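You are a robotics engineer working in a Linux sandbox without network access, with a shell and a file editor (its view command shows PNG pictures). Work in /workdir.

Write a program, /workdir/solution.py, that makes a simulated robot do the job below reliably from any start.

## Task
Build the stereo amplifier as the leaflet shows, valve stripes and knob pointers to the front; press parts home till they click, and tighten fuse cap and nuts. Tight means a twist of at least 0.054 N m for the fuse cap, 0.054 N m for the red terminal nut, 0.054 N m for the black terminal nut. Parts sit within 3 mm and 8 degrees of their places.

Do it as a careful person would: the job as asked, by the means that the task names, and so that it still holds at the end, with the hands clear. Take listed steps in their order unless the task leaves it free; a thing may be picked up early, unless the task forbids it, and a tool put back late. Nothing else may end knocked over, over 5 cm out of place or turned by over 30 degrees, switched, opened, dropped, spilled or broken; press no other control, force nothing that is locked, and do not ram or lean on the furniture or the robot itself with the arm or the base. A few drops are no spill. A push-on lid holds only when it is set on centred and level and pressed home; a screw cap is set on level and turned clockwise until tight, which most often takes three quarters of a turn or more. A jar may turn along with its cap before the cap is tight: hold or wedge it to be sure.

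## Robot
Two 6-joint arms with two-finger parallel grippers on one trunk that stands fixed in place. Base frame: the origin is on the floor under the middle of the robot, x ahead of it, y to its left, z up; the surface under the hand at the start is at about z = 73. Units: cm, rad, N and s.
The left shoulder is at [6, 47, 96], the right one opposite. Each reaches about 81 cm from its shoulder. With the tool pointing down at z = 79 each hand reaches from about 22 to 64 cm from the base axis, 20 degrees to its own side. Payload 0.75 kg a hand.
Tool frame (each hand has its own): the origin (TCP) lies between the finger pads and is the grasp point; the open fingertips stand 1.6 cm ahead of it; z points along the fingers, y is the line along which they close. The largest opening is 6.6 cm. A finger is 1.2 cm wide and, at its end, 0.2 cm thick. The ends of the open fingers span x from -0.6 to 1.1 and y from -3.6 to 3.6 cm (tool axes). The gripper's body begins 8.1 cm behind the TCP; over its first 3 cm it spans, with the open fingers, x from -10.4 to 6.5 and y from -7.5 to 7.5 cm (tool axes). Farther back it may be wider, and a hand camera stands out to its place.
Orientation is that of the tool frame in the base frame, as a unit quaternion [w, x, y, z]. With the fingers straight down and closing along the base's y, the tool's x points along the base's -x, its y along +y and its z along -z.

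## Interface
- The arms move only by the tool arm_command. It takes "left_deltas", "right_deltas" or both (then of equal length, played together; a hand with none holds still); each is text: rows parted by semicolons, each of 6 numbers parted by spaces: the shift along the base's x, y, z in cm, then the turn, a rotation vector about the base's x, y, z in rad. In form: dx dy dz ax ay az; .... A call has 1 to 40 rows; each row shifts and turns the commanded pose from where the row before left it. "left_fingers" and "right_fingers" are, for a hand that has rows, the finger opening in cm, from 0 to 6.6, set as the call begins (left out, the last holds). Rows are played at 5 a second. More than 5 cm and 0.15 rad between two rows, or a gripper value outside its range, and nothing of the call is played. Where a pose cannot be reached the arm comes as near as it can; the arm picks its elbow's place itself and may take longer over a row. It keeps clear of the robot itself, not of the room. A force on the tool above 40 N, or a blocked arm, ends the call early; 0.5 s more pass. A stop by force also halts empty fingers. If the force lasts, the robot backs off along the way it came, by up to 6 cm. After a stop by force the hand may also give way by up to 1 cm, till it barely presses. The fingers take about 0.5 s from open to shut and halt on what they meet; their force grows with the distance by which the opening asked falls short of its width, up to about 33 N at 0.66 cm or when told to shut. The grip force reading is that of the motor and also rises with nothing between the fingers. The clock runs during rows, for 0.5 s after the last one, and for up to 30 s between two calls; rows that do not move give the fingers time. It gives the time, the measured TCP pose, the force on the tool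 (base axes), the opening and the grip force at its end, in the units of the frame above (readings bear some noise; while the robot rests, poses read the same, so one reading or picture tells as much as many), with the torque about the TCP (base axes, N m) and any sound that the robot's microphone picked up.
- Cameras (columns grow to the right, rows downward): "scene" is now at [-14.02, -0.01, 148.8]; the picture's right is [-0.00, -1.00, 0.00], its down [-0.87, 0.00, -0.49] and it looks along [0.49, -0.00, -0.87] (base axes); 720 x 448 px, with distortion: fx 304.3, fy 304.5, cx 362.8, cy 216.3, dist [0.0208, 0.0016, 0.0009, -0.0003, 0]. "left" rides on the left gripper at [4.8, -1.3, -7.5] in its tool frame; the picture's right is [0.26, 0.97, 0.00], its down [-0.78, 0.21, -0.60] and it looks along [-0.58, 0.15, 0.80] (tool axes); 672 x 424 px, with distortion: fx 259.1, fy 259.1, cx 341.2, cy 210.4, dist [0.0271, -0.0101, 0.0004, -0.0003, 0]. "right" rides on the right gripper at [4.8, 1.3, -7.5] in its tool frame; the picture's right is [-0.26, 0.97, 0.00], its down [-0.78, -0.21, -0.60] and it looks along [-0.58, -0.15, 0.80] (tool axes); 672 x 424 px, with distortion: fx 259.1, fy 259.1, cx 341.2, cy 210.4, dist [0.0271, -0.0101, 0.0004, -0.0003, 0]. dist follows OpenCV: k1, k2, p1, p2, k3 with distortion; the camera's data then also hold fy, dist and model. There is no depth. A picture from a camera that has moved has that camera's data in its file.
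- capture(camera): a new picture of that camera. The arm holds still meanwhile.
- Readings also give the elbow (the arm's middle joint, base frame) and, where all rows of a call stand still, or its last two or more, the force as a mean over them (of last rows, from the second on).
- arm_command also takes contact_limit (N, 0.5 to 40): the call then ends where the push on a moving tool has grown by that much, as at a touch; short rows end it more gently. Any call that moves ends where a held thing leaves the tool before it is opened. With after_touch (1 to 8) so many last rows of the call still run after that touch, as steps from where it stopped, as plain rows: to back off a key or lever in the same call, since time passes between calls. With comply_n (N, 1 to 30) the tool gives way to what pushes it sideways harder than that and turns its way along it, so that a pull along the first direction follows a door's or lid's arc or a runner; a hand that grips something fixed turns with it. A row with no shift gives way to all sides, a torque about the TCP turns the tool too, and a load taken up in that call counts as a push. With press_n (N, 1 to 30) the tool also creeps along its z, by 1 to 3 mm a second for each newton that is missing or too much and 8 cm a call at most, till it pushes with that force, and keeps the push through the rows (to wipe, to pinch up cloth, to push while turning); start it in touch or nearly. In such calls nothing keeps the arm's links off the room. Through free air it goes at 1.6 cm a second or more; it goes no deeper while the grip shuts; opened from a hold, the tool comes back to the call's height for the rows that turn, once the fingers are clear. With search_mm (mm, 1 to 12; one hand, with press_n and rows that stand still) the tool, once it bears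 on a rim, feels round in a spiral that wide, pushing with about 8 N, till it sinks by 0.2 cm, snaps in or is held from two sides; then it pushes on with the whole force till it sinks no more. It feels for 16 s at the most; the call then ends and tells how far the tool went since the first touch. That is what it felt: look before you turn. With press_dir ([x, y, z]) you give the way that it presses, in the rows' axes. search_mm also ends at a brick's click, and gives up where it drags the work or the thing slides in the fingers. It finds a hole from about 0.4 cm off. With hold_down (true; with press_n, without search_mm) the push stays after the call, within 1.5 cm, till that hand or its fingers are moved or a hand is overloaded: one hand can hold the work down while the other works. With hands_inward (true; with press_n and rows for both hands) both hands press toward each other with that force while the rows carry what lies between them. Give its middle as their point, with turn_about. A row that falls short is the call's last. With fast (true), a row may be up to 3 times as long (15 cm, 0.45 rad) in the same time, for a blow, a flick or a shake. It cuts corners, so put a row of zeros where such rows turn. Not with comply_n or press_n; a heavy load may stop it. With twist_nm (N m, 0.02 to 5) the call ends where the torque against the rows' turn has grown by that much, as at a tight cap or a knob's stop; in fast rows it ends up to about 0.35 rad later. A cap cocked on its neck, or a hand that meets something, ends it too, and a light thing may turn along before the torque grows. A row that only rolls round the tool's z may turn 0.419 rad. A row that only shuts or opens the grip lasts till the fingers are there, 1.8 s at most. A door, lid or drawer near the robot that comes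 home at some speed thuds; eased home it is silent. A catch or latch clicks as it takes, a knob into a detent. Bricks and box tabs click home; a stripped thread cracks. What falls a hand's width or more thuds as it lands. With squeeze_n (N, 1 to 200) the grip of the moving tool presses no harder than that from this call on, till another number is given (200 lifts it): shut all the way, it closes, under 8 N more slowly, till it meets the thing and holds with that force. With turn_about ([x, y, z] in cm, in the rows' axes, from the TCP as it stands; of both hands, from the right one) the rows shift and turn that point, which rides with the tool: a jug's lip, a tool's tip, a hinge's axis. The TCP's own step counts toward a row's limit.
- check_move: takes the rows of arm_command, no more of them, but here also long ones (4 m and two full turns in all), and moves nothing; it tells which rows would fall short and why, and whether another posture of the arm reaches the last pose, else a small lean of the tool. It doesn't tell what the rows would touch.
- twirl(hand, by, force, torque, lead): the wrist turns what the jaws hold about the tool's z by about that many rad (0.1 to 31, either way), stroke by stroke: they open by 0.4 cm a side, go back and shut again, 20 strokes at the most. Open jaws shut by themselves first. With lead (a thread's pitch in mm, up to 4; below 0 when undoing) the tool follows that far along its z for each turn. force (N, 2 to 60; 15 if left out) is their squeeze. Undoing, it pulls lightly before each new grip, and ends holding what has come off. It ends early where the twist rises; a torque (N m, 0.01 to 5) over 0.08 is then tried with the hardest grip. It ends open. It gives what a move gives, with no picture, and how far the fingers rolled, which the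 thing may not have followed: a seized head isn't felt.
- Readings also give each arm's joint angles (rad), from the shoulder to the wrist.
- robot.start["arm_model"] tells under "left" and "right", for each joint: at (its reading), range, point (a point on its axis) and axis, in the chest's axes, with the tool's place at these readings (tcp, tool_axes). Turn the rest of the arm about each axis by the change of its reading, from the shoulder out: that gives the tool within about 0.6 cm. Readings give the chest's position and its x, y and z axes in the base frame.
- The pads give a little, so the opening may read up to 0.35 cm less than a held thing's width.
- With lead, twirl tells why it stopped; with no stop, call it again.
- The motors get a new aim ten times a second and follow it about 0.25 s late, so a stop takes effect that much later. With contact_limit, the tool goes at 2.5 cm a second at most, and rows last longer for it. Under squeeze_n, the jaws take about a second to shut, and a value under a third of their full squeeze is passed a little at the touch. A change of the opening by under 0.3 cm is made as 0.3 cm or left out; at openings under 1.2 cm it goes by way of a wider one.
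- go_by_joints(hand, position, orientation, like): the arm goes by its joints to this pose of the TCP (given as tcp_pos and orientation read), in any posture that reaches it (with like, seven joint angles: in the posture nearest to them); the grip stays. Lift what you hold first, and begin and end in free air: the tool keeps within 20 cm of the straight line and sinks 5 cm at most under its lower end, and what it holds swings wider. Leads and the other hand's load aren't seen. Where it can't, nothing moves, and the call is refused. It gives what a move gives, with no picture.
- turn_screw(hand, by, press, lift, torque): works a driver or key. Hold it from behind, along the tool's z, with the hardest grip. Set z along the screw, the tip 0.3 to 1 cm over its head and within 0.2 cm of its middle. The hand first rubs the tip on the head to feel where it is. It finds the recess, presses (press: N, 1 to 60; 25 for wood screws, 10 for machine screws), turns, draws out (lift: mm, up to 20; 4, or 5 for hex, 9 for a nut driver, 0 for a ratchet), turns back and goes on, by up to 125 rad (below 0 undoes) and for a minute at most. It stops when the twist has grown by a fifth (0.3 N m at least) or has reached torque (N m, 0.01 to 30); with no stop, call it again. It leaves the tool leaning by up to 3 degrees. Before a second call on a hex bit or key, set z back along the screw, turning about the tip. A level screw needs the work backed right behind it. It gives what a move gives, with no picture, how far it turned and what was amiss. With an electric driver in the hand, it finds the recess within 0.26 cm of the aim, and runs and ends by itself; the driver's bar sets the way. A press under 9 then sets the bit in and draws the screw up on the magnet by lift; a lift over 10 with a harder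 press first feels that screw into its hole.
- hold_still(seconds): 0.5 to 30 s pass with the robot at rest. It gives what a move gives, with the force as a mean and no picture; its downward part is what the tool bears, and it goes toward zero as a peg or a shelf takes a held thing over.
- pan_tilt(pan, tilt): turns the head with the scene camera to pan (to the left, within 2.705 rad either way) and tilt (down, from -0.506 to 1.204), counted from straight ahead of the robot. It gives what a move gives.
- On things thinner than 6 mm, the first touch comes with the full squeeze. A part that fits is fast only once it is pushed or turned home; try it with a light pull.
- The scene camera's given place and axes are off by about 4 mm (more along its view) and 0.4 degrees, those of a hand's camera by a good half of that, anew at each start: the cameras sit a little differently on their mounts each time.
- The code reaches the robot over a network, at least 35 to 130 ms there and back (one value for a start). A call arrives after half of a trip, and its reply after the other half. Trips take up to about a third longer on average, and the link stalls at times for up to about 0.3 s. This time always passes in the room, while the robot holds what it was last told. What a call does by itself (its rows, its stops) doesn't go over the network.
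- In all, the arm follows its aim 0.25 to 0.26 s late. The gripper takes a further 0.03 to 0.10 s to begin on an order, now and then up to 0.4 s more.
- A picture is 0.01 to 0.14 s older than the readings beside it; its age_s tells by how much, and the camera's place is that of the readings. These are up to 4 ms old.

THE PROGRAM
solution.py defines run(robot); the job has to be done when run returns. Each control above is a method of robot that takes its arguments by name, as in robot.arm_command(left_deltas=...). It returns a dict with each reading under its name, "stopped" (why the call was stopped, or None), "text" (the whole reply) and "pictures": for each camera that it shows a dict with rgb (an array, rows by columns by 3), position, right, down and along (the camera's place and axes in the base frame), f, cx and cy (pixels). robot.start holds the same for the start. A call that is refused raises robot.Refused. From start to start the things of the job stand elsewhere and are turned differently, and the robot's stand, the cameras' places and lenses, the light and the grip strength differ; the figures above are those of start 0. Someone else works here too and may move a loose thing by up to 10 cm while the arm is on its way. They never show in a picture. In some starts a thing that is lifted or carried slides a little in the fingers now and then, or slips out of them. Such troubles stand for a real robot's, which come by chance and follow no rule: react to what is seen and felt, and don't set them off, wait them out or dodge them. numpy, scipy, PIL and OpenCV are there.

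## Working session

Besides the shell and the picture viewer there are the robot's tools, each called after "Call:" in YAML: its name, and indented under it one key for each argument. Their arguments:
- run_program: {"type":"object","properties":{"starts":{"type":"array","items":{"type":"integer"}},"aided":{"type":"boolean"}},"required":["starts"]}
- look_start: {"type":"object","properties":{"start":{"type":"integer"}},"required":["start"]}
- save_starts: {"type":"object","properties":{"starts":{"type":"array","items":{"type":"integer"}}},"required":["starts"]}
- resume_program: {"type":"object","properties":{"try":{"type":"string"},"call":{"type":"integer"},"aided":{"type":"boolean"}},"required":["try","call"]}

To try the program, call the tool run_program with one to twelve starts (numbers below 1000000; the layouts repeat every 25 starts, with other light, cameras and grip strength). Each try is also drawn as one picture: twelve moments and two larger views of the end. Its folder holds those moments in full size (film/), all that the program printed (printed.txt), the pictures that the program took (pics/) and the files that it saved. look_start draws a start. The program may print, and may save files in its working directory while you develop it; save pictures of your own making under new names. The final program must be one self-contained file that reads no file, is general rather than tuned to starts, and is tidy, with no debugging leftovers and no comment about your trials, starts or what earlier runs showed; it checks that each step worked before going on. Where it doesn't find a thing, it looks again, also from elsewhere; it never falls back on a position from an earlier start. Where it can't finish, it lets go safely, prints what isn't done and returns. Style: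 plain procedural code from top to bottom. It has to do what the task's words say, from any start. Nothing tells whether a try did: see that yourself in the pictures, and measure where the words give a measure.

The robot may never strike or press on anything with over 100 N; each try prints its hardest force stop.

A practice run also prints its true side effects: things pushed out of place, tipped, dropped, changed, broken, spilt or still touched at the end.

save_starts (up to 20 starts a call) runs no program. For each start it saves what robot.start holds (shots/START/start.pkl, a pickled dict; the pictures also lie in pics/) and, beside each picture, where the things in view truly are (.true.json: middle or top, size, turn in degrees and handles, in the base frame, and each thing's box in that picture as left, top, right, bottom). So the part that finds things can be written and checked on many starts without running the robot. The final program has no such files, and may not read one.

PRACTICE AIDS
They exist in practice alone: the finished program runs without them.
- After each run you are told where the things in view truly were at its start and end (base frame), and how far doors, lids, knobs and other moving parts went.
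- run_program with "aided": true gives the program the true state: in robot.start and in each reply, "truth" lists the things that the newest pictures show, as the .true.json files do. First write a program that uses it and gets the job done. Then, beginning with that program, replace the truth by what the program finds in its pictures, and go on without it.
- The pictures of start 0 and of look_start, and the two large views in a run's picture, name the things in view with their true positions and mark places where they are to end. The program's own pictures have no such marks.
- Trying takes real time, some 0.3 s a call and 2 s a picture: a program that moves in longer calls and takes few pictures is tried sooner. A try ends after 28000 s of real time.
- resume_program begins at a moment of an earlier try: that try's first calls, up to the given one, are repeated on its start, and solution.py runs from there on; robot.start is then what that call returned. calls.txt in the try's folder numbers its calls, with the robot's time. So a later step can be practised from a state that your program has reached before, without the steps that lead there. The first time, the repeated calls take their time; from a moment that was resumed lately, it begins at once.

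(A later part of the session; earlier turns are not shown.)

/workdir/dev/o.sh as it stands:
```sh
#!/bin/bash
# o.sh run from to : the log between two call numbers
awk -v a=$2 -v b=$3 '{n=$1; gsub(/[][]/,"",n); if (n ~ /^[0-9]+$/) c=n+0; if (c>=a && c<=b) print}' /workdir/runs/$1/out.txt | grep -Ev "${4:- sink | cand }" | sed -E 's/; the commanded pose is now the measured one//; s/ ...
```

```bash
cd /workdir; for s in 0 2 9 12 1 6; do echo "#### $s"; grep -E "==|FAILED|put failed|SEARCH|no plan|Traceback|stopped" runs/021_start$s/out.txt | grep -v "torque grew" | cut -c1-150 | head -60; done
```

```text
#### 0
  87 SEARCH 26 views reach 100 missing []
== cartridge fuse 0 87 t 234.8 cpu 33
== fuse cap 0 151 t 334.3 cpu 38
== pilot lamp jewel -15 247 t 518.7 cpu 47
== red terminal nut 15 301 t 618.0 cpu 54
== black terminal nut 15 435 t 943.2 cpu 62
== pointer knob -9.8 599 t 1316.0 cpu 75
== pointer knob 9.8 662 t 1403.8 cpu 82
   [694] ['the left tool went since the first touch: [-0.13, 0.11, -1.18]', 'stopped in row 5 (left hand): it sank and bears again, or is held from tw
== output transformer -13.3 712 t 1483.4 cpu 90
== output transformer 13.3 776 t 1584.4 cpu 97
== smoothing capacitor -7 875 t 1734.9 cpu 107
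== smoothing capacitor 7 1038 t 1987.2 cpu 126
== small driver valve 5.3 1089 t 2063.9 cpu 132
   [1178] ['stopped in row 2 (right hand): the force on the tool passed its limit at 40 N (the readings are from after the stop); the commanded pose i
   [1214] ['stopped in row 2 (right hand): the force on the tool passed its limit at 40 N (the readings are from after the stop); the commanded pose i
  1222 put failed
   [1248] ['the right tool went since the first touch: [-0.14, -0.11, -0.42]', 'stopped in row 5 (right hand): it sank and bears again, or is held fro
== small driver valve -5.3 1330 t 2459.3 cpu 163
== valve shield 5.3 1386 t 2548.8 cpu 174
== valve shield -5.3 1506 t 2731.1 cpu 186
== output valve -10.5 1579 t 2840.5 cpu 194
== rectifier valve 0 1635 t 2928.6 cpu 204
== output valve 10.5 1705 t 3033.5 cpu 217
#### 2
  90 SEARCH 28 views reach 100 missing []
== cartridge fuse 0 90 t 220.3 cpu 31
== fuse cap 0 145 t 313.5 cpu 35
== pilot lamp jewel -15 254 t 524.7 cpu 45
== red terminal nut 15 336 t 646.6 cpu 52
== black terminal nut 15 466 t 969.5 cpu 62
== pointer knob -9.8 604 t 1301.3 cpu 72
== pointer knob 9.8 658 t 1386.1 cpu 80
== output transformer -13.3 716 t 1471.5 cpu 87
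== output transformer 13.3 815 t 1625.6 cpu 99
== smoothing capacitor -7 913 t 1780.5 cpu 111
  930 SEARCH 6 views reach 14 missing []
  947 SEARCH 6 views reach 14 missing []
  966 SEARCH 7 views reach 14 missing ['smoothing capacitor']
== smoothing capacitor 7 1092 t 2129.1 cpu 143
  1176 SEARCH 38 views reach 100 missing []
== small driver valve 5.3 1263 t 2519.0 cpu 175
== small driver valve -5.3 1334 t 2643.0 cpu 193
== valve shield 5.3 1391 t 2751.9 cpu 203
== valve shield -5.3 1503 t 2944.5 cpu 219
== output valve -10.5 1573 t 3056.7 cpu 229
== rectifier valve 0 1641 t 3163.7 cpu 239
== output valve 10.5 1704 t 3276.2 cpu 253
#### 9
  93 SEARCH 30 views reach 100 missing []
== cartridge fuse 0 93 t 239.7 cpu 36
== fuse cap 0 146 t 337.7 cpu 41
  174 SEARCH 6 views reach 14 missing []
== pilot lamp jewel -15 287 t 653.0 cpu 59
== red terminal nut 15 392 t 818.8 cpu 72
== black terminal nut 15 520 t 1147.9 cpu 81
== pointer knob -9.8 674 t 1494.5 cpu 90
== pointer knob 9.8 739 t 1603.6 cpu 98
== output transformer -13.3 795 t 1691.3 cpu 108
== output transformer 13.3 852 t 1786.1 cpu 115
== smoothing capacitor -7 955 t 1957.6 cpu 127
== smoothing capacitor 7 1062 t 2115.1 cpu 138
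== small driver valve 5.3 1112 t 2203.0 cpu 145
== small driver valve -5.3 1229 t 2410.0 cpu 174
   [1278] ['stopped in row 5 (right hand): the held thing left the tool; the commanded pose is now the measured one']
  1286 put failed
  1315 SEARCH 7 views reach 14 missing []
   [1323] ['stopped in row 10 (right hand): the force on the tool passed its limit at 52 N (the readings are from after the stop); the commanded pose 
   [1326] ['stopped in row 7 (right hand): the force on the tool passed its limit at 48 N (the readings are from after the stop); the commanded pose i
   [1333] ['stopped in row 3 (right hand): the force on the tool passed its limit at 48 N (the readings are from after the stop); the commanded pose i
   [1337] ['stopped in row 2 (right hand): the force on the tool passed its limit at 57 N (the readings are from after the stop); the commanded pose i
   [1344] ['stopped in row 40 (right hand): the force on the tool passed its limit at 48 N (the readings are from after the stop); the commanded pose 
   [1350] ['stopped in row 2 (right hand): the force on the tool passed its limit at 40 N (the readings are from after the stop); the commanded pose i
   [1352] ['stopped in row 2 (right hand): the force on the tool passed its limit at 62 N (the readings are from after the stop); the commanded pose i
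   [1359] ['stopped in row 20 (right hand): the force on the tool passed its limit at 49 N (the readings are from after the stop); the commanded pose 
== valve shield 5.3 1452 t 2887.6 cpu 220
== valve shield -5.3 1524 t 3005.2 cpu 229
== output valve -10.5 1591 t 3110.0 cpu 238
== rectifier valve 0 1655 t 3217.9 cpu 248
== output valve 10.5 1724 t 3333.4 cpu 261
#### 12
  94 SEARCH 30 views reach 100 missing []
== cartridge fuse 0 94 t 239.6 cpu 32
== fuse cap 0 147 t 331.3 cpu 37
== pilot lamp jewel -15 276 t 575.5 cpu 46
== red terminal nut 15 323 t 657.4 cpu 52
== black terminal nut 15 492 t 1056.6 cpu 65
== pointer knob -9.8 627 t 1412.6 cpu 74
== pointer knob 9.8 687 t 1501.2 cpu 82
   [724] ['the left tool went since the first touch: [0.04, -0.03, -0.26]', 'stopped in row 5 (left hand): it sank and bears again, or is held from tw
== output transformer -13.3 746 t 1605.4 cpu 89
== output transformer 13.3 805 t 1703.6 cpu 96
== smoothing capacitor -7 872 t 1823.2 cpu 105
== smoothing capacitor 7 967 t 1964.7 cpu 116
== small driver valve 5.3 1022 t 2071.0 cpu 123
== small driver valve -5.3 1090 t 2196.2 cpu 139
== valve shield 5.3 1150 t 2312.9 cpu 149
== valve shield -5.3 1274 t 2514.6 cpu 163
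== output valve -10.5 1342 t 2620.8 cpu 171
== rectifier valve 0 1411 t 2735.6 cpu 181
== output valve 10.5 1478 t 2848.4 cpu 193
#### 1
  90 SEARCH 27 views reach 100 missing ['pilot lamp jewel']
  180 SEARCH 42 views reach 100 missing ['pilot lamp jewel']
== cartridge fuse 0 180 t 489.5 cpu 65
== fuse cap 0 234 t 589.0 cpu 71
== pilot lamp jewel -15 358 t 831.6 cpu 80
  432 SEARCH 35 views reach 100 missing ['pilot lamp jewel']
  508 SEARCH 35 views reach 100 missing ['pilot lamp jewel']
  582 SEARCH 34 views reach 100 missing []
== red terminal nut 15 633 t 1599.7 cpu 177
== black terminal nut 15 795 t 1978.1 cpu 189
== pointer knob -9.8 933 t 2332.1 cpu 198
== pointer knob 9.8 988 t 2419.3 cpu 206
== output transformer -13.3 1040 t 2516.9 cpu 213
== output transformer 13.3 1107 t 2623.9 cpu 219
   [1189] ['the left tool went since the first touch: [-0.03, 0.21, -0.75]', 'stopped in row 5 (left hand): it sank and bears again, or is held from t
== smoothing capacitor -7 1213 t 2803.4 cpu 231
== smoothing capacitor 7 1326 t 2988.0 cpu 241
== small driver valve 5.3 1379 t 3092.5 cpu 248
== small driver valve -5.3 1438 t 3210.3 cpu 259
== valve shield 5.3 1623 t 3581.6 cpu 292
== valve shield -5.3 1698 t 3697.0 cpu 300
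== output valve -10.5 1775 t 3827.6 cpu 311
  1804 put failed
   [1900] ['stopped in row 3 (left hand): the force on the tool passed its limit at 51 N (the readings are from after the stop); the commanded pose is
   [1932] ['heard: pop', 'stopped in row 2 (left hand): the force on the tool passed its limit at 41 N (the readings are from after the stop); the com
  1997 SEARCH 7 views reach 14 missing ['output valve']
   [2048] ['heard: snap', 'stopped in row 2 (left hand): the force on the tool passed its limit at 40 N (the readings are from after the stop); the co
== rectifier valve 0 2068 t 4391.4 cpu 353
== output valve 10.5 2142 t 4518.1 cpu 368
  2222 SEARCH 38 views reach 100 missing ['output valve']
  2308 SEARCH 40 views reach 100 missing ['output valve']
  2393 SEARCH 39 views reach 100 missing ['output valve']
  2479 SEARCH 40 views reach 100 missing ['output valve']
  2563 SEARCH 39 views reach 100 missing ['output valve']
  2644 SEARCH 37 views reach 100 missing ['output valve']
  2724 SEARCH 38 views reach 100 missing ['output valve']
  2807 SEARCH 38 views reach 100 missing ['output valve']
  2891 SEARCH 39 views reach 100 missing ['output valve']
  2972 SEARCH 37 views reach 100 missing ['output valve']
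  3057 SEARCH 39 views reach 100 missing ['output valve']
  3138 SEARCH 38 views reach 100 missing ['output valve']
  3218 SEARCH 37 views reach 100 missing ['output valve']
  3302 SEARCH 40 views reach 100 missing ['output valve']
  STEP FAILED
#### 6
  88 SEARCH 28 views reach 100 missing ['pilot lamp jewel']
  174 SEARCH 40 views reach 100 missing []
== cartridge fuse 0 174 t 481.6 cpu 64
== fuse cap 0 241 t 587.2 cpu 69
   [325] ['the right tool went since the first touch: [-0.09, -0.06, -0.37]', 'stopped in row 5 (right hand): it sank and bears again, or is held from
== pilot lamp jewel -15 391 t 882.9 cpu 87
== red terminal nut 15 540 t 1124.3 cpu 104
== black terminal nut 15 658 t 1453.1 cpu 112
== pointer knob -9.8 813 t 1831.9 cpu 124
== pointer knob 9.8 869 t 1933.9 cpu 131
== output transformer -13.3 919 t 2010.2 cpu 139
== output transformer 13.3 988 t 2121.6 cpu 147
== smoothing capacitor -7 1080 t 2272.4 cpu 158
   [1132] ['stopped in row 5 (left hand): the held thing left the tool; the commanded pose is now the measured one']
== smoothing capacitor 7 1283 t 2633.8 cpu 183
== small driver valve 5.3 1370 t 2771.0 cpu 192
== small driver valve -5.3 1439 t 2885.3 cpu 204
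== valve shield 5.3 1509 t 3008.7 cpu 215
== valve shield -5.3 1576 t 3121.5 cpu 222
== output valve -10.5 1642 t 3229.4 cpu 229
   [1739] ['stopped in row 2 (left hand): the force on the tool passed its limit at 42 N (the readings are from after the stop); the commanded pose is
  1812 SEARCH 8 views reach 14 missing []
  1971 put failed
  2016 SEARCH 6 views reach 14 missing ['output valve', 'output valve']
  2090 SEARCH 34 views reach 100 missing ['output valve']
== rectifier valve 0 2152 t 4248.5 cpu 309
== output valve 10.5 2216 t 4370.3 cpu 325
  2293 SEARCH 35 views reach 100 missing []
  2297 no plan
  2301 no plan
  2305 no plan
  2309 no plan
  2313 no plan
  2317 no plan
  2321 no plan
  2325 no plan
  2329 no plan
  2333 no plan
  2337 no plan
  2341 no plan
  2345 no plan
  STEP FAILED
```

```bash
cd /workdir; dev/o.sh 021_start1 1775 2070 " cand "
```

```text
  1775 inspect [1769, 1771, 1773, 1775] [0.70 0.67 0.74 0.60] d [0.2 -0.1 -0.0] [-0 -0 -15] [0.77 16.37] [-2.6 -5.2 3.2] t0 TRUE [-2.7 -5.3 3.2] yaw -135.0 tilt 0
  1775 SEATED True [0.3 0.5 0.2] TRUE [-2.7 -5.3 3.2] yaw -135.0 tilt 0
== output valve -10.5 1775 t 3827.6 cpu 311
  1780 inspect [1778, 1780] [0.76 0.72] d [-0.2 0.1 0.0] [0 1 35] [0.69 15.53] [7.3 31.5 0.4] t1 TRUE [7.3 31.6 -0.3] yaw -55.0 tilt 0
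  1780 plan left pitch 53 h 4.3 w 2.92 last 5.8
  1782 before [1782] [0.63] d [-0.7 0.8 -0.0] [0 -0 -0] [0.59]
    1795 hover [-0.5 -0.6 0.5] [-0.1 1.9 -0.1] -4 F [-2 1 -4]
  1796 grip [-0.02 -0.07 0.05] 2.87
  1804 held [1804] [0.65] d [4.2 -0.7 -0.2] [-1 -5 0] [0.71]
  1804 put failed
  1805 held [1805] [0.65] d [0.0 0.2 -0.1] [0 -0 0] [0.71]
  1807 held [1807] [0.60] d [-0.1 0.2 0.0] [0 0 0] [0.69]
  1809 held [1809] [0.54] d [0.1 -0.2 -0.0] [-0 -0 0] [0.65]
    1815 hover [0.3 0.5 13.5] [-0.4 -0.4 -0.3] 2 F [-2 1 2]
    1816 sink [-0.9 0.5 10.5] [-0.6 -0.1 -0.1] 3 F [-5 1 3]
    1817 sink [-0.7 0.8 9.5] [-0.6 -0.1 -0.0] 3 F [-4 1 4]
    1818 sink [-0.7 1.2 7.6] [-0.5 -0.1 -0.1] 4 F [-4 1 4]
    1819 sink [-0.7 1.1 4.9] [-0.5 -0.0 -0.2] 4 F [-5 2 4]
    1820 sink [-0.8 1.2 2.4] [-0.4 0.1 0.0] 4 F [-5 1 5]
    1821 sink [-0.6 1.3 0.0] [-0.3 0.2 -0.0] 6 F [-6 3 6]
    1822 sink [0.6 0.8 0.2] [-0.4 0.0 0.0] 6 F [-9 3 7]
  1824 held [1824] [0.62] d [-0.1 -0.0 -0.0] [-0 0 0] [0.68]
  1824 misfit [0.17 0.08 0.01] True False
  1837 inspect [1835, 1837] [0.75 0.69] d [-0.0 -0.6 -0.7] [0 -0 1] [0.68 20.77] [7.4 31.6 0.4] t1 TRUE [7.4 31.6 -0.3] yaw -54.0 tilt 0
  1837 plan left pitch 53 h 4.3 w 2.92 last 6.2
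  1840 before [1840] [0.61] d [-0.8 0.7 -0.1] [0 -0 -0] [0.59]
    1848 hover [-0.0 0.1 0.1] [-0.1 0.3 -0.3] 3 F [-2 -0 3]
  1849 grip [-0.00 0.01 0.01] 2.81
  1860 held [1860] [0.63] d [0.4 -0.3 -0.2] [-0 -0 0] [0.65]
  1864 held [1863, 1864] [0.73 0.64] d [-0.1 0.1 -1.0] [0 0 -0] [0.55]
  1867 held [1866, 1867] [0.71 0.63] d [0.1 -0.1 -0.0] [-0 -0 -0] [0.58]
    1870 hover [-0.6 -0.0 14.1] [0.5 0.3 0.0] 2 F [-12 13 1]
    1871 sink [-0.8 0.0 13.6] [0.5 0.4 0.0] 3 F [-8 9 2]
    1872 sink [-0.0 -0.5 12.9] [0.4 0.5 0.1] 4 F [-12 12 3]
    1873 sink [0.3 -1.1 13.4] [0.2 0.3 0.0] 3 F [-4 4 3]
    1874 sink [0.8 -1.6 13.4] [0.1 0.1 0.0] 4 F [3 -3 4]
    1875 sink [1.2 -2.4 12.9] [-0.3 -0.1 -0.0] 6 F [5 -5 6]
    1876 sink [1.6 -2.9 12.9] [-0.6 -0.3 0.1] 8 F [9 -8 8]
    1877 push [0.3 -1.0 12.9] [-0.3 -0.1 -0.2] 12 F [4 -6 12]
   [1878] ['the left : [0.22, -0.26, -0.15]']
    1878 feel [1.4 -2.3 11.0] [0.9 1.0 -0.1] 6 F [15 -15 8]
    1879 sink [1.3 -2.3 11.0] [0.8 0.9 -0.1] 8 F [14 -16 9]
    1880 push [0.1 -1.2 11.3] [0.0 -0.1 -0.6] 6 F [15 -13 8]
   [1881] ['the left : [0.33, -0.34, -0.19]']
    1881 feel [2.7 -5.1 9.1] [0.0 0.7 -1.2] 9 F [-16 12 8]
    1882 sink [2.9 -5.4 9.2] [-0.1 0.8 -1.1] 10 F [-16 11 10]
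    1883 push [2.8 -4.3 9.1] [-0.7 -0.1 -0.4] 7 F [12 -17 8]
   [1884] ['the left : [0.13, -0.17, -0.17]']
    1884 feel [3.9 -5.5 7.4] [-0.1 0.2 -0.7] 10 F [-17 11 9]
    1885 sink [4.1 -5.8 7.3] [-0.2 0.2 -0.7] 12 F [-16 10 11]
    1886 push [4.6 -6.9 7.0] [-1.3 0.4 0.2] 9 F [7 -12 10]
   [1887] ['the left : [-0.39, 0.36, -0.12]']
    1887 feel [2.1 -2.9 6.1] [-1.0 -0.9 0.7] 10 F [-12 8 10]
    1888 sink [2.4 -3.2 5.8] [-1.0 -0.9 0.6] 11 F [-13 11 10]
    1889 push [4.5 -6.8 5.6] [-1.1 0.6 0.4] 10 F [-13 11 9]
   [1890] ['the left : [-0.11, 0.15, -0.13]']
    1890 feel [2.9 -5.4 4.0] [-0.9 0.9 -0.8] 12 F [-14 12 11]
    1891 sink [3.0 -5.5 4.1] [-1.0 0.9 -0.8] 12 F [-8 7 12]
    1892 push [4.3 -7.1 4.0] [-1.1 0.6 0.4] 11 F [-8 5 11]
    1893 push [4.7 -7.6 3.8] [-1.3 0.4 0.4] 16 F [3 -6 16]
    1894 push [4.7 -7.0 3.9] [-2.5 -0.9 0.5] 21 F [14 -17 22]
    1895 push [4.7 -7.5 3.7] [-2.5 -1.0 0.4] 23 F [-9 4 22]
    1896 push [4.0 -5.7 -2.2] [-4.2 -2.9 0.8] 32 F [14 -14 32]
  1899 held [1898, 1899] [0.41 0.57] d [0.0 0.0 0.0] [0 0 0] [0.25]
  1899 misfit [1.94 0.78 0.13] False False
   [1900] ['stopped in row 3 (left hand): the force on the tool passed its limit at 51 N ']
  1904 chassis [0.35 -0.37 -0.00 0.00 0.00 0.02] 0.59 -8.26 43.22
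  1904 held [1903, 1904] [0.35 0.61] d [0.0 0.0 0.0] [0 0 0] [0.25]
    1909 hover [1.5 -0.5 14.1] [-0.7 -0.7 -1.2] 2 F [-10 10 1]
    1910 sink [2.2 -0.7 13.8] [-0.9 -0.8 -1.1] 3 F [-8 8 3]
    1911 sink [2.3 -1.3 13.4] [-1.1 -0.7 -1.0] 2 F [-5 5 2]
    1912 sink [2.7 -1.7 13.7] [-1.2 -1.0 -1.1] 2 F [-2 1 2]
    1913 sink [2.4 -1.4 10.9] [-1.2 -1.1 -1.1] 2 F [3 -4 2]
    1914 sink [2.0 -1.2 9.4] [-1.2 -1.1 -1.1] 3 F [4 -4 3]
    1915 sink [1.9 -0.9 7.9] [-1.3 -1.1 -1.1] 2 F [4 -3 2]
    1916 sink [1.2 -0.7 5.7] [-1.3 -1.0 -1.1] 3 F [4 -2 3]
    1917 sink [1.3 0.2 2.3] [-1.1 -1.1 -1.1] 2 F [-7 7 1]
    1918 sink [0.8 0.2 1.2] [-1.0 -1.1 -1.1] 3 F [-3 2 3]
    1919 sink [0.9 0.4 -1.2] [-1.1 -1.0 -1.1] 3 F [-3 3 3]
    1920 sink [0.7 0.2 -3.3] [-1.1 -0.9 -1.0] 4 F [-10 9 4]
    1921 sink [1.1 -0.3 -3.4] [-1.1 -0.9 -1.0] 6 F [-12 13 6]
    1922 push [-0.2 1.1 -3.5] [-0.1 0.0 -0.0] 14 F [4 -3 14]
    1923 push [-1.1 2.3 -3.3] [0.2 0.4 -0.1] 22 F [5 -6 22]
    1924 push [-1.1 1.8 -3.4] [-1.0 -0.3 0.0] 28 F [17 -16 29]
  1927 held [1926, 1927] [0.51 0.60] d [0.0 0.0 0.0] [0 0 0] [0.25]
  1927 misfit [0.21 -0.31 0.02] True False
    1928 push [-2.1 3.4 -3.3] [0.4 0.5 -0.2] 15 F [-10 11 14]
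    1929 push [-2.0 3.4 -3.3] [0.4 0.5 -0.1] 22 F [10 -9 22]
    1930 push [-1.7 2.4 -3.1] [-0.9 -0.6 0.2] 27 F [17 -16 28]
    1931 push [-2.5 3.1 -2.9] [-0.4 -0.5 -0.1] 26 F [-6 6 26]
   [1932] ['heard: pop', 'stopped in row 2 (left hand): the force on the tool passed its limit at 41 N ']
  1935 held [1934, 1935] [0.47 0.60] d [0.0 0.0 0.0] [0 0 0] [0.25]
  1935 misfit [0.69 -0.84 0.05] False False
   [1936] ['heard: snap']
  1946 held [1945, 1946] [0.38 0.62] d [0.0 0.0 0.0] [0 0 0] [0.25]
    1948 hover [0.3 -0.4 12.2] [0.9 0.8 0.2] 2 F [-12 13 1]
    1949 sink [0.7 -1.1 12.4] [0.8 0.6 0.1] 2 F [-3 4 1]
    1950 sink [1.1 -2.1 13.4] [0.5 0.4 0.1] 3 F [2 -2 3]
    1951 sink [0.5 -1.1 9.9] [0.6 0.4 0.1] 1 F [3 -4 2]
    1952 sink [0.5 -1.3 9.5] [0.5 0.4 -0.0] 1 F [4 -4 2]
    1953 sink [-0.0 -1.0 7.1] [0.6 0.4 -0.0] 1 F [4 -4 1]
    1954 sink [0.3 -1.4 7.1] [0.4 0.3 0.0] 1 F [3 -3 2]
    1955 sink [-0.5 -0.9 4.2] [0.5 0.3 -0.1] 1 F [3 -3 2]
    1956 sink [-1.1 -0.3 -0.1] [0.7 0.5 -0.1] 3 F [-3 3 3]
    1957 sink [-0.7 -0.5 -0.7] [0.6 0.4 -0.1] 3 F [-2 2 3]
    1958 sink [-0.8 0.1 -6.1] [0.8 0.6 -0.1] 2 F [-2 1 2]
    1959 push [-1.3 -0.5 -9.0] [-0.0 0.6 0.1] 11 F [4 -6 11]
    1960 push [-2.8 1.5 -9.4] [0.4 0.5 -0.1] 15 F [-4 2 15]
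  1963 held [1962, 1963] [0.40 0.59] d [0.0 0.0 0.0] [0 0 0] [0.25]
  1963 misfit [0.17 -0.92 0.01] True False
    1964 push [-2.8 1.0 -9.9] [0.3 0.6 0.0] 12 F [-5 6 11]
    1965 push [-3.0 1.4 -10.5] [0.5 0.5 -0.2] 18 F [2 -3 18]
  1968 held [1967, 1968] [0.41 0.59] d [0.0 0.0 0.0] [0 0 0] [0.25]
  1968 misfit [0.31 -1.04 0.01] True False
  1979 inspect [1977, 1979] [0.59 0.56] d [-11.7 -1.2 1.1] [5 0 128] [0.24 5.16] [-0.6 -10.7 4.5] t4 TRUE [-0.2 -20.3 -1.2] yaw -31.0 tilt 138
  1997 SEARCH 7 views reach 14 missing ['output valve']
  2001 inspect [1999, 2001] [0.57 0.77] d [0.5 0.1 0.1] [1 -1 -11] [0.66 15.52] [7.3 39.0 0.4] t1 TRUE [7.3 39.1 -0.3] yaw -115.0 tilt 0
  2001 plan left pitch -60 h 4.3 w 2.92 last 7.5
  2004 before [2004] [0.76] d [-0.2 0.3 -0.2] [0 -0 0] [0.59]
    2013 hover [-0.2 -0.2 -0.8] [-0.1 0.9 -0.3] 3 F [-10 -2 4]
  2014 grip [-0.06 0.01 -0.06] 2.84
  2022 held [2022] [0.76] d [0.9 0.8 -0.4] [1 -1 -0] [0.61]
  2026 held [2025, 2026] [0.62 0.69] d [0.0 -2.0 -0.7] [-3 -1 5] [0.56]
  2029 held [2028, 2029] [0.65 0.70] d [0.1 -0.3 0.5] [1 1 1] [0.57]
    2036 hover [-0.5 -1.0 14.3] [0.9 0.6 0.7] 4 F [-11 10 3]
    2037 sink [-0.4 -1.0 14.1] [0.9 0.6 0.7] 2 F [-2 1 2]
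    2038 sink [-0.1 -1.1 13.9] [0.8 0.6 0.8] 5 F [-9 8 4]
    2039 sink [-0.3 -0.9 9.5] [0.9 0.6 0.8] 3 F [-3 3 3]
    2040 sink [-0.1 -0.8 6.4] [1.0 0.6 0.7] 4 F [-5 4 3]
    2041 sink [-0.1 -0.7 6.2] [0.9 0.7 0.7] 3 F [2 -2 3]
    2042 sink [0.1 -0.8 3.8] [0.9 0.6 0.7] 3 F [2 -1 3]
    2043 sink [-0.0 -0.6 3.1] [0.9 0.6 0.7] 3 F [2 1 3]
    2044 sink [0.4 -1.3 2.9] [0.7 0.5 0.7] 5 F [-1 3 5]
    2045 sink [0.7 -1.7 2.8] [0.6 0.4 0.7] 7 F [-1 4 7]
    2046 push [0.1 -1.0 2.5] [-0.1 0.2 -0.2] 13 F [5 -5 13]
    2047 push [-0.6 -0.0 2.5] [0.1 0.3 -0.2] 19 F [6 -6 19]
   [2048] ['heard: snap', 'stopped in row 2 (left hand): the force on the tool passed its limit at 40 N ']
  2051 held [2050, 2051] [0.43 0.66] d [-0.2 -0.2 1.4] [1 1 0] [0.63]
  2051 misfit [0.04 0.26 0.01] True True
  2066 inspect [2064, 2066] [0.56 0.52] d [0.1 0.3 -1.6] [0 1 1] [0.63 14.96] [0.6 -10.7 5.5] t1 TRUE [0.5 -10.7 4.8] yaw -87.0 tilt 0
  2068 inspect [2064, 2066, 2068] [0.56 0.52 0.63] d [0.1 0.2 -0.0] [0 0 0] [0.62 20.18] [0.6 -10.7 5.5] t1 TRUE [0.5 -10.7 4.8] yaw -87.0 tilt 0
  2068 SEATED True [0.2 1.0 1.7] TRUE [0.5 -10.7 4.8] yaw -87.0 tilt 0
== rectifier valve 0 2068 t 4391.4 cpu 353
```

```bash
cd /workdir; dev/o.sh 021_start6 1642 2152 " cand "
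```

```text
  1642 inspect [1640, 1642] [0.69 0.67] d [0.0 -0.2 0.2] [1 -1 0] [0.83 26.55] [-2.6 -5.3 3.2] t0 TRUE [-2.6 -5.3 3.2] yaw -163.0 tilt 0
  1642 SEATED True [0.1 0.4 0.1] TRUE [-2.6 -5.3 3.2] yaw -163.0 tilt 0
== output valve -10.5 1642 t 3229.4 cpu 229
  1646 inspect [1644, 1646] [0.77 0.64] d [0.2 -0.3 -0.3] [-0 -0 48] [0.69 16.36] [7.3 31.5 0.4] t0 TRUE [7.3 31.5 -0.3] yaw -55.0 tilt 0
  1646 plan left pitch -15 h 4.1 w 2.92 last 1.0
  1648 before [1648] [0.59] d [0.2 -0.6 0.1] [0 0 0] [0.64]
    1656 hover [-0.3 -0.6 0.3] [-0.4 -0.0 -0.6] 3 F [2 1 3]
  1657 grip [0.04 0.06 0.02] 2.82
  1664 held [1664] [0.56] d [-0.1 0.4 0.0] [0 0 -0] [0.66]
  1668 held [1667, 1668] [0.53 0.58] d [-0.2 0.3 -0.7] [-0 0 -0] [0.59]
  1671 held [1670, 1671] [0.51 0.55] d [-0.0 -0.2 -0.4] [0 0 -0] [0.59]
    1692 hover [-0.2 0.2 12.9] [0.9 0.4 -0.6] 2 F [8 -8 4]
    1693 sink [-0.2 0.2 12.9] [0.9 0.4 -0.6] 1 F [5 -6 2]
    1694 sink [-0.1 -0.3 12.7] [0.8 0.4 -0.5] 5 F [6 -5 7]
    1695 sink [-0.1 -1.9 12.5] [0.5 0.4 -0.4] 7 F [6 -7 9]
    1696 push [-0.0 -1.9 12.4] [-0.1 -0.2 -0.2] 12 F [10 -11 15]
   [1697] ['the left : [-0.15, 0.48, -0.28]']
    1697 feel [-2.0 5.4 9.8] [1.7 0.0 2.0] 7 F [-3 11 5]
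    1698 sink [-1.9 5.4 9.8] [1.7 -0.1 1.8] 8 F [2 5 7]
    1699 push [-1.5 0.1 10.0] [0.4 -0.1 -0.3] 11 F [-3 10 9]
   [1700] ['the left : [-0.14, 0.49, -0.18]']
    1700 feel [-2.7 3.8 8.2] [-0.5 -0.4 1.3] 6 F [4 4 6]
    1701 sink [-2.7 3.9 8.2] [-0.5 -0.4 1.3] 10 F [1 6 9]
    1702 push [-1.8 1.9 7.7] [0.5 0.1 0.1] 10 F [-4 13 7]
   [1703] ['the left : [-1.22, -0.09, -0.03]']
    1703 feel [-14.9 0.9 7.5] [0.4 1.1 -0.4] 7 F [8 -9 10]
    1704 sink [-15.0 0.9 7.4] [0.4 1.1 -0.5] 8 F [8 -10 10]
  1707 held [1706, 1707] [0.44 0.52] d [1.7 -2.9 7.0] [-4 -2 -1] [0.50]
  1707 misfit [1.39 1.61 0.07] False False
  1713 held [1712, 1713] [0.47 0.57] d [-0.7 -0.1 -0.0] [-0 1 0] [0.54]
    1722 hover [0.2 -0.3 13.3] [-0.3 -0.1 0.2] 5 F [8 -9 7]
    1723 sink [0.3 -0.4 13.2] [-0.3 -0.2 0.2] 6 F [6 -7 8]
    1724 push [0.2 -0.3 12.9] [-0.7 -0.1 0.3] 12 F [-1 0 12]
   [1725] ['the left : [0.03, 0.47, -0.32]']
    1725 feel [0.1 6.4 10.0] [1.3 0.2 -0.2] 14 F [6 -2 15]
    1726 sink [0.2 6.1 10.0] [1.0 0.2 -0.1] 16 F [6 -2 17]
    1727 push [0.8 -2.2 9.8] [-1.1 -0.1 0.1] 14 F [9 -4 16]
   [1728] ['the left : [-0.06, 0.44, -0.24]']
    1728 feel [-0.0 2.2 7.6] [-1.4 -0.1 2.3] 5 F [14 -12 8]
    1729 sink [-0.1 2.2 7.5] [-1.4 -0.1 2.4] 7 F [14 -11 10]
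    1730 push [-1.3 2.9 8.8] [-0.4 -0.2 0.6] 6 F [-3 10 4]
   [1731] ['the left : [0.26, 0.5, -0.31]']
    1731 feel [-0.3 7.1 5.2] [-0.5 1.6 -0.0] 13 F [9 -5 15]
    1732 sink [-0.3 7.0 5.1] [-0.5 1.6 -0.0] 13 F [8 -3 15]
    1733 push [-0.1 6.5 5.1] [-0.0 0.1 0.8] 14 F [8 -1 15]
    1734 push [-0.0 6.7 5.1] [-0.2 -0.3 0.9] 19 F [4 3 19]
    1735 push [0.0 6.6 4.7] [-0.8 -0.9 0.9] 22 F [10 -5 24]
    1736 push [-0.2 6.7 4.5] [-0.9 -0.7 1.0] 24 F [-5 15 22]
    1737 push [0.0 17.0 -7.8] [-1.6 -1.9 0.9] 28 F [13 -3 30]
    1738 push [0.0 17.1 -7.9] [-1.6 -1.6 0.5] 29 F [-4 16 27]
   [1739] ['stopped in row 2 (left hand): the force on the tool passed its limit at 42 N ']
  1742 held [1741, 1742] [0.32 0.40] d [0.0 0.0 0.0] [0 0 0] [0.25]
  1742 misfit [1.73 -0.33 0.06] False False
  1750 chassis [-0.02 -0.07 -0.00 0.00 -0.00 -0.00] 0.55 22.03 20.25
  1751 held [1750, 1751] [0.24 0.41] d [0.0 0.0 0.0] [0 0 0] [0.25]
    1754 hover [-0.1 0.1 13.2] [1.2 1.0 -0.3] 2 F [3 -4 3]
    1755 sink [-0.4 -0.1 12.0] [1.1 1.0 -0.3] 2 F [4 -4 3]
    1756 sink [0.0 -0.3 10.8] [1.0 0.9 -0.2] 2 F [3 -5 3]
    1757 sink [-0.2 -0.4 9.3] [1.0 0.9 -0.3] 1 F [2 -4 2]
    1758 sink [-0.9 0.3 6.5] [1.0 1.0 -0.4] 1 F [-2 3 0]
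    1759 sink [-0.5 -0.3 6.3] [0.9 0.9 -0.3] 2 F [0 1 2]
    1760 sink [-0.7 -0.4 4.6] [0.8 1.1 -0.2] 2 F [-0 -0 2]
    1761 sink [-0.1 -1.0 3.8] [0.7 1.0 -0.3] 2 F [0 -1 2]
    1762 sink [0.0 -1.2 1.8] [0.7 0.9 -0.4] 2 F [2 -3 3]
    1763 sink [-0.0 -0.5 0.0] [0.7 0.9 -0.4] 2 F [2 -3 3]
    1764 sink [-0.1 -0.1 -2.9] [0.7 0.9 -0.5] 2 F [1 -2 3]
    1765 sink [0.4 -0.7 -3.1] [0.6 0.8 -0.5] 4 F [2 -3 5]
    1766 sink [0.5 -1.0 -3.3] [0.3 0.8 -0.4] 11 F [6 -8 13]
    1767 push [0.6 -1.2 -3.7] [-0.1 0.4 0.1] 14 F [7 -8 16]
    1768 push [0.4 -1.1 -3.8] [-0.4 0.2 0.1] 21 F [5 -6 22]
    1769 push [1.0 -0.9 -4.3] [-1.0 -0.3 0.4] 26 F [8 -11 28]
    1770 push [1.0 -1.1 -4.3] [-1.1 -0.6 0.2] 30 F [5 -6 32]
    1771 push [1.2 -1.4 -4.9] [-1.9 -1.1 -0.0] 37 F [6 -7 39]
  1774 held [1773, 1774] [0.31 0.30] d [0.0 0.0 0.0] [0 0 0] [0.25]
  1774 misfit [0.05 -0.40 0.04] True False
    1775 push [-0.2 1.1 -3.5] [-0.2 -0.0 -0.0] 14 F [-4 6 13]
    1776 push [-0.5 0.9 -3.8] [-0.2 0.3 0.5] 20 F [5 -5 21]
    1777 push [-0.2 0.6 -4.4] [-1.0 -0.3 0.3] 27 F [6 -4 28]
    1778 push [0.1 1.7 -5.2] [-1.7 -0.8 -0.1] 34 F [7 -8 36]
  1781 held [1780, 1781] [0.24 0.30] d [0.0 0.0 0.0] [0 0 0] [0.25]
  1781 misfit [0.30 -0.42 0.03] True False
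  1793 inspect [1791, 1793] [0.75 0.55] d [-3.8 3.0 4.2] [-3 5 49] [0.24 2.03] [-0.4 -9.6 5.4] t5 TRUE [2.4 -5.7 1.5] yaw 7.0 tilt 90
  1812 SEARCH 8 views reach 14 missing []
  1816 inspect [1814, 1816] [0.71 0.65] d [-0.5 -1.1 0.5] [2 1 98] [0.65 6.16] [7.3 38.9 0.4] t2 TRUE [7.3 38.9 -0.3] yaw -115.0 tilt 0
  1819 inspect [1814, 1816, 1819] [0.71 0.65 0.64] d [1.1 0.2 0.4] [2 -1 74] [0.64 8.48] [7.3 38.9 0.5] t1 TRUE [7.3 38.9 -0.3] yaw -115.0 tilt 0
  1821 inspect [1814, 1816, 1819, 1821] [0.71 0.65 0.64 0.73] d [0.1 0.1 -0.4] [-1 -0 -70] [0.59 1.28] [7.3 38.9 0.4] t1 TRUE [7.3 38.9 -0.3] yaw -115.0 tilt 0
  1823 inspect [1814, 1816, 1819, 1821, 1823] [0.71 0.65 0.64 0.73 0.71] d [0.2 0.0 0.1] [1 -0 101] [0.61 5.21] [7.3 38.9 0.4] t0 TRUE [7.3 38.9 -0.3] yaw -115.0 tilt 0
  1823 plan left pitch 15 h 4.1 w 2.92 last 1.3
  1825 before [1825] [0.67] d [-0.5 0.3 -0.0] [-0 -0 0] [0.58]
    1835 hover [0.6 -0.7 -0.1] [-0.7 -0.2 -0.5] 3 F [3 1 3]
  1836 grip [0.05 0.08 -0.00] 2.82
  1843 held [1843] [0.68] d [1.0 0.6 0.6] [1 -1 -0] [0.70]
  1847 held [1846, 1847] [0.48 0.39] d [0.3 -0.1 -1.0] [0 -0 -0] [0.59]
  1849 chassis [-0.09 -0.07 0.00 0.00 -0.00 0.01] 0.55 28.52 28.91
  1850 held [1849, 1850] [0.29 0.33] d [0.3 -0.3 0.1] [-0 -0 -0] [0.62]
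    1855 hover [0.7 -1.1 14.2] [-0.6 0.2 -0.2] 3 F [1 0 3]
    1856 sink [1.6 -2.0 14.2] [-0.8 -0.1 -0.3] 5 F [3 -4 6]
    1857 sink [2.0 -2.4 14.2] [-0.8 -0.2 -0.3] 6 F [2 -3 7]
    1858 push [0.3 -0.2 14.0] [0.0 -0.2 -0.3] 12 F [-1 2 12]
   [1859] ['the left : [-0.78, 0.01, -0.29]']
    1859 feel [-8.2 1.7 10.9] [1.2 0.4 -0.1] 6 F [2 -2 6]
    1860 sink [-8.3 1.7 10.9] [1.2 0.4 -0.0] 7 F [1 -3 8]
    1861 push [-7.7 0.9 11.0] [1.0 0.4 -0.4] 14 F [-3 2 13]
   [1862] ['the left : [0.85, 0.72, -0.12]']
    1862 feel [0.6 7.3 9.7] [0.2 0.6 -1.3] 9 F [-5 5 8]
    1863 sink [1.2 6.8 9.8] [0.2 0.5 -1.4] 11 F [-5 4 10]
    1864 push [-1.1 4.0 9.3] [1.1 -0.1 -0.5] 9 F [-6 11 6]
   [1865] ['the left : [1.04, 0.46, -0.18]']
    1865 feel [8.8 8.5 7.4] [0.9 0.3 -0.5] 10 F [-3 4 9]
    1866 sink [8.8 8.5 7.4] [0.9 0.3 -0.4] 10 F [-2 1 9]
    1867 push [6.6 6.7 7.2] [1.3 -0.6 -0.2] 9 F [3 -3 10]
   [1868] ['the left : [0.32, -0.37, -0.65]']
    1868 feel [8.2 2.2 0.5] [0.8 0.7 -4.8] 8 F [-3 -9 10]
    1869 sink [8.2 2.2 0.4] [0.8 0.7 -4.8] 9 F [-2 -11 10]
    1870 push [6.2 2.9 -1.6] [0.8 -0.7 -0.8] 5 F [1 -18 8]
    1871 push [3.7 5.5 -2.8] [1.3 -0.6 -0.8] 12 F [-4 -11 14]
    1872 push [1.6 8.2 -3.8] [0.8 -0.9 -0.7] 20 F [-2 -16 22]
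    1873 push [2.1 7.9 -4.0] [0.7 -1.3 -0.8] 27 F [-4 -12 28]
    1874 push [2.8 7.1 -5.3] [-0.2 -1.8 -1.1] 31 F [-4 -12 32]
    1875 push [-2.3 11.2 -14.9] [0.4 -1.4 -1.3] 25 F [-7 -9 26]
  1878 held [1877, 1878] [0.20 0.35] d [0.0 0.0 0.0] [0 0 0] [0.25]
  1878 misfit [1.32 -0.68 0.07] False False
  1888 held [1887, 1888] [0.42 0.43] d [0.0 0.0 0.0] [0 0 0] [0.25]
   [1890] ['heard: pop']
    1910 hover [0.4 -1.4 16.6] [1.4 -2.0 0.8] 2 F [2 -4 3]
    1911 sink [0.2 -1.5 14.6] [1.3 -2.0 0.7] 1 F [3 -6 2]
    1912 sink [0.5 -2.1 14.8] [1.2 -2.1 0.7] 2 F [3 -2 2]
    1913 sink [0.6 -2.6 13.8] [1.1 -2.1 0.7] 1 F [3 -4 2]
    1914 sink [0.8 -2.1 12.0] [1.0 -2.2 0.7] 1 F [2 -4 2]
    1915 sink [0.3 -1.5 9.8] [1.1 -2.2 0.7] 0 F [3 -4 1]
    1916 sink [0.3 -1.7 8.6] [0.9 -2.2 0.7] 1 F [2 -3 2]
    1917 sink [0.4 -2.3 7.9] [0.8 -2.2 0.7] 2 F [2 -4 3]
    1918 sink [-0.2 -1.2 5.5] [0.9 -2.2 0.6] 2 F [2 -3 3]
    1919 sink [0.1 -1.9 4.4] [0.8 -2.2 0.5] 2 F [1 -2 3]
    1920 sink [0.0 -2.2 2.5] [0.7 -2.2 0.4] 2 F [1 -3 3]
    1921 sink [-0.0 -1.7 1.2] [0.6 -2.0 0.6] 3 F [0 -3 3]
    1922 sink [-0.2 -1.5 -1.5] [0.7 -2.2 0.4] 2 F [1 -3 3]
    1923 sink [-0.3 -1.4 -3.0] [0.7 -2.2 0.3] 3 F [2 -2 3]
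    1924 sink [-0.4 -1.7 -5.5] [0.7 -2.2 0.3] 2 F [1 -2 3]
    1925 push [-11.6 -0.3 -14.6] [1.1 0.8 -1.1] 9 F [-1 3 8]
    1926 push [-16.1 2.0 -28.5] [1.7 1.4 -1.3] 10 F [2 -5 11]
  1929 held [1928, 1929] [0.26 0.16] d [0.0 0.0 0.0] [0 0 0] [0.25]
  1929 misfit [2.41 -2.85 0.06] False False
  1939 held [1938, 1939] [0.40 0.42] d [5.0 -1.3 4.3] [-1 -7 -1] [0.27]
    1946 hover [-0.5 0.5 12.8] [-0.3 -7.2 -0.6] -0 F [4 -6 1]
    1947 sink [-0.3 -0.0 12.2] [-0.4 -7.2 -0.6] 1 F [3 -6 2]
    1948 sink [0.6 -0.1 12.3] [-0.4 -7.5 -0.5] 1 F [1 -3 2]
    1949 sink [0.4 -0.8 11.5] [-0.6 -7.5 -0.5] 2 F [4 -4 3]
    1950 sink [-1.1 0.5 8.0] [-0.4 -7.5 -0.6] 2 F [3 -5 3]
    1951 sink [-1.2 0.9 5.7] [-0.3 -7.6 -0.8] 1 F [1 -2 1]
    1952 sink [-0.8 0.1 6.0] [-0.5 -7.7 -0.8] 2 F [2 -4 3]
    1953 sink [-0.5 -0.3 5.3] [-0.6 -7.8 -0.9] 2 F [1 -4 3]
    1954 sink [-0.1 -0.9 5.2] [-0.8 -7.9 -0.8] 1 F [2 -4 2]
    1955 sink [-0.6 -0.1 2.5] [-0.8 -7.8 -0.8] 2 F [1 -2 2]
    1956 sink [-0.9 0.2 0.7] [-0.8 -7.9 -1.0] 2 F [2 -2 2]
    1957 sink [-0.9 -0.1 -0.1] [-0.9 -7.9 -1.0] 2 F [1 -2 3]
    1958 sink [-1.2 -0.0 -2.1] [-1.0 -7.8 -0.9] 2 F [1 -4 2]
    1959 sink [-1.1 -0.2 -3.8] [-0.9 -7.8 -1.0] 2 F [1 -2 2]
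    1960 sink [-1.1 -0.2 -5.5] [-1.0 -7.9 -1.2] 2 F [2 -2 2]
    1961 push [-8.7 4.7 -19.6] [1.8 0.8 -0.2] 3 F [-7 10 2]
    1962 push [-5.9 2.8 -24.8] [0.9 0.4 -0.6] 20 F [4 -10 21]
  1965 held [1964, 1965] [0.16 0.23] d [-1.0 -0.0 -1.4] [-0 1 -0] [0.28]
  1965 misfit [0.74 -2.54 0.03] False False
  1971 put failed
  1972 held [1972] [0.42] d [2.5 -0.4 0.1] [-0 -3 -0] [0.33]
  1974 held [1974] [0.57] d [0.4 0.2 -3.9] [0 1 -0] [0.33]
  1976 held [1976] [0.59] d [-0.5 -0.1 -0.4] [-0 1 -0] [0.39]
    1979 hover [-1.3 -0.0 14.2] [-0.2 0.6 0.2] 2 F [1 1 2]
    1980 sink [-1.1 -0.5 11.6] [-0.3 0.6 0.2] 2 F [2 -0 2]
    1981 sink [-0.9 -0.4 10.4] [-0.3 0.5 0.2] 4 F [2 2 4]
    1982 sink [-0.9 -0.6 8.0] [-0.4 0.5 0.3] 2 F [2 1 3]
    1983 sink [-1.3 -0.6 5.7] [-0.4 0.6 0.1] 3 F [1 -1 3]
    1984 sink [-0.6 -0.5 4.5] [-0.4 0.5 0.1] 3 F [2 -0 3]
    1985 sink [-0.6 -0.7 2.1] [-0.5 0.6 0.1] 3 F [2 1 3]
    1986 sink [-0.3 -0.6 0.4] [-0.4 0.5 0.1] 2 F [3 1 3]
    1987 sink [-1.2 -1.1 -2.4] [-0.4 0.6 -0.0] 3 F [1 1 3]
    1988 sink [-0.8 -0.7 -4.0] [-0.4 0.5 -0.1] 3 F [2 0 3]
    1989 sink [-1.3 -0.9 -4.9] [-0.4 0.5 -0.1] 4 F [2 -0 4]
    1990 sink [-1.4 -0.8 -7.5] [-0.4 0.6 -0.3] 2 F [1 -0 2]
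  1992 held [1992] [0.56] d [0.4 0.3 -0.1] [0 -0 0] [0.39]
  1992 misfit [0.17 -0.71 0.02] True False
  2003 inspect [2001, 2003] [0.63 0.62] d [-2.7 -10.6 -1.5] [-1 3 -52] [0.28 0.31] [7.1 37.8 -0.4] t3 TRUE [7.2 38.1 -2.1] yaw -80.0 tilt 92
  2016 SEARCH 6 views reach 14 missing ['output valve', 'output valve']
  2090 SEARCH 34 views reach 100 missing ['output valve']
  2094 inspect [2092, 2094] [0.73 0.58] d [-0.2 -0.2 -0.3] [-14 -4 1] [0.61 31.49] [7.9 38.2 -2.1] t91 TRUE [7.2 38.1 -2.1] yaw -80.0 tilt 92
  2094 plan left pitch -60 h 4.3 w 2.92 last 2.6
  2096 before [2096] [0.65] d [-0.3 -0.0 -0.3] [0 -0 0] [0.58]
    2103 hover [-1.0 0.0 -0.9] [-0.2 0.0 -0.0] 2 F [4 1 2]
  2104 grip [-0.04 -0.02 -0.13] 2.75
  2109 held [2109] [0.67] d [0.4 -0.4 0.1] [1 -1 0] [0.61]
  2113 held [2112, 2113] [0.39 0.47] d [-0.0 0.2 0.2] [-0 2 0] [0.52]
  2116 held [2115, 2116] [0.41 0.44] d [-0.5 -0.2 0.1] [-0 -0 0] [0.56]
    2122 hover [-0.7 0.1 13.9] [0.4 0.3 0.4] 3 F [-4 10 3]
    2123 sink [-0.7 -0.3 13.3] [0.4 0.1 0.4] 3 F [-2 10 3]
    2124 sink [-1.0 -0.8 10.6] [0.3 0.2 0.3] 2 F [-3 7 2]
    2125 sink [-0.9 -1.1 10.0] [0.3 0.3 0.2] 2 F [-2 3 2]
    2126 sink [-0.8 -1.3 8.1] [0.3 0.2 0.2] 3 F [-1 -2 3]
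    2127 sink [-0.4 -1.1 5.2] [0.1 0.2 0.2] 3 F [0 -2 3]
    2128 sink [-0.5 -1.0 3.4] [0.1 0.2 0.3] 2 F [-0 0 2]
    2129 sink [-0.6 -1.2 2.5] [-0.1 0.1 0.2] 2 F [0 -4 2]
    2130 sink [-0.6 -1.2 2.3] [-0.1 0.1 0.1] 5 F [-1 -3 5]
    2131 sink [-0.5 -1.3 2.3] [0.1 -0.4 -0.1] 7 F [-0 -5 7]
    2132 push [0.2 -1.3 1.7] [0.4 -0.6 -0.7] 15 F [0 -7 15]
   [2133] ['heard: snap']
    2133 push [0.3 -0.7 0.4] [0.4 -0.4 -0.7] 22 F [-1 -3 22]
  2136 held [2135, 2136] [0.41 0.40] d [-0.7 -0.3 0.0] [-0 1 -0] [0.55]
  2136 misfit [0.11 0.11 0.02] True True
  2152 inspect [2150, 2152] [0.74 0.57] d [0.5 0.6 -0.1] [0 -0 -0] [0.62 24.33] [-0.0 -10.5 5.5] t0 TRUE [-0.1 -10.6 4.8] yaw -91.0 tilt 0
  2152 SEATED True [0.4 1.0 1.3] TRUE [-0.1 -10.6 4.8] yaw -91.0 tilt 0
== rectifier valve 0 2152 t 4248.5 cpu 309
```

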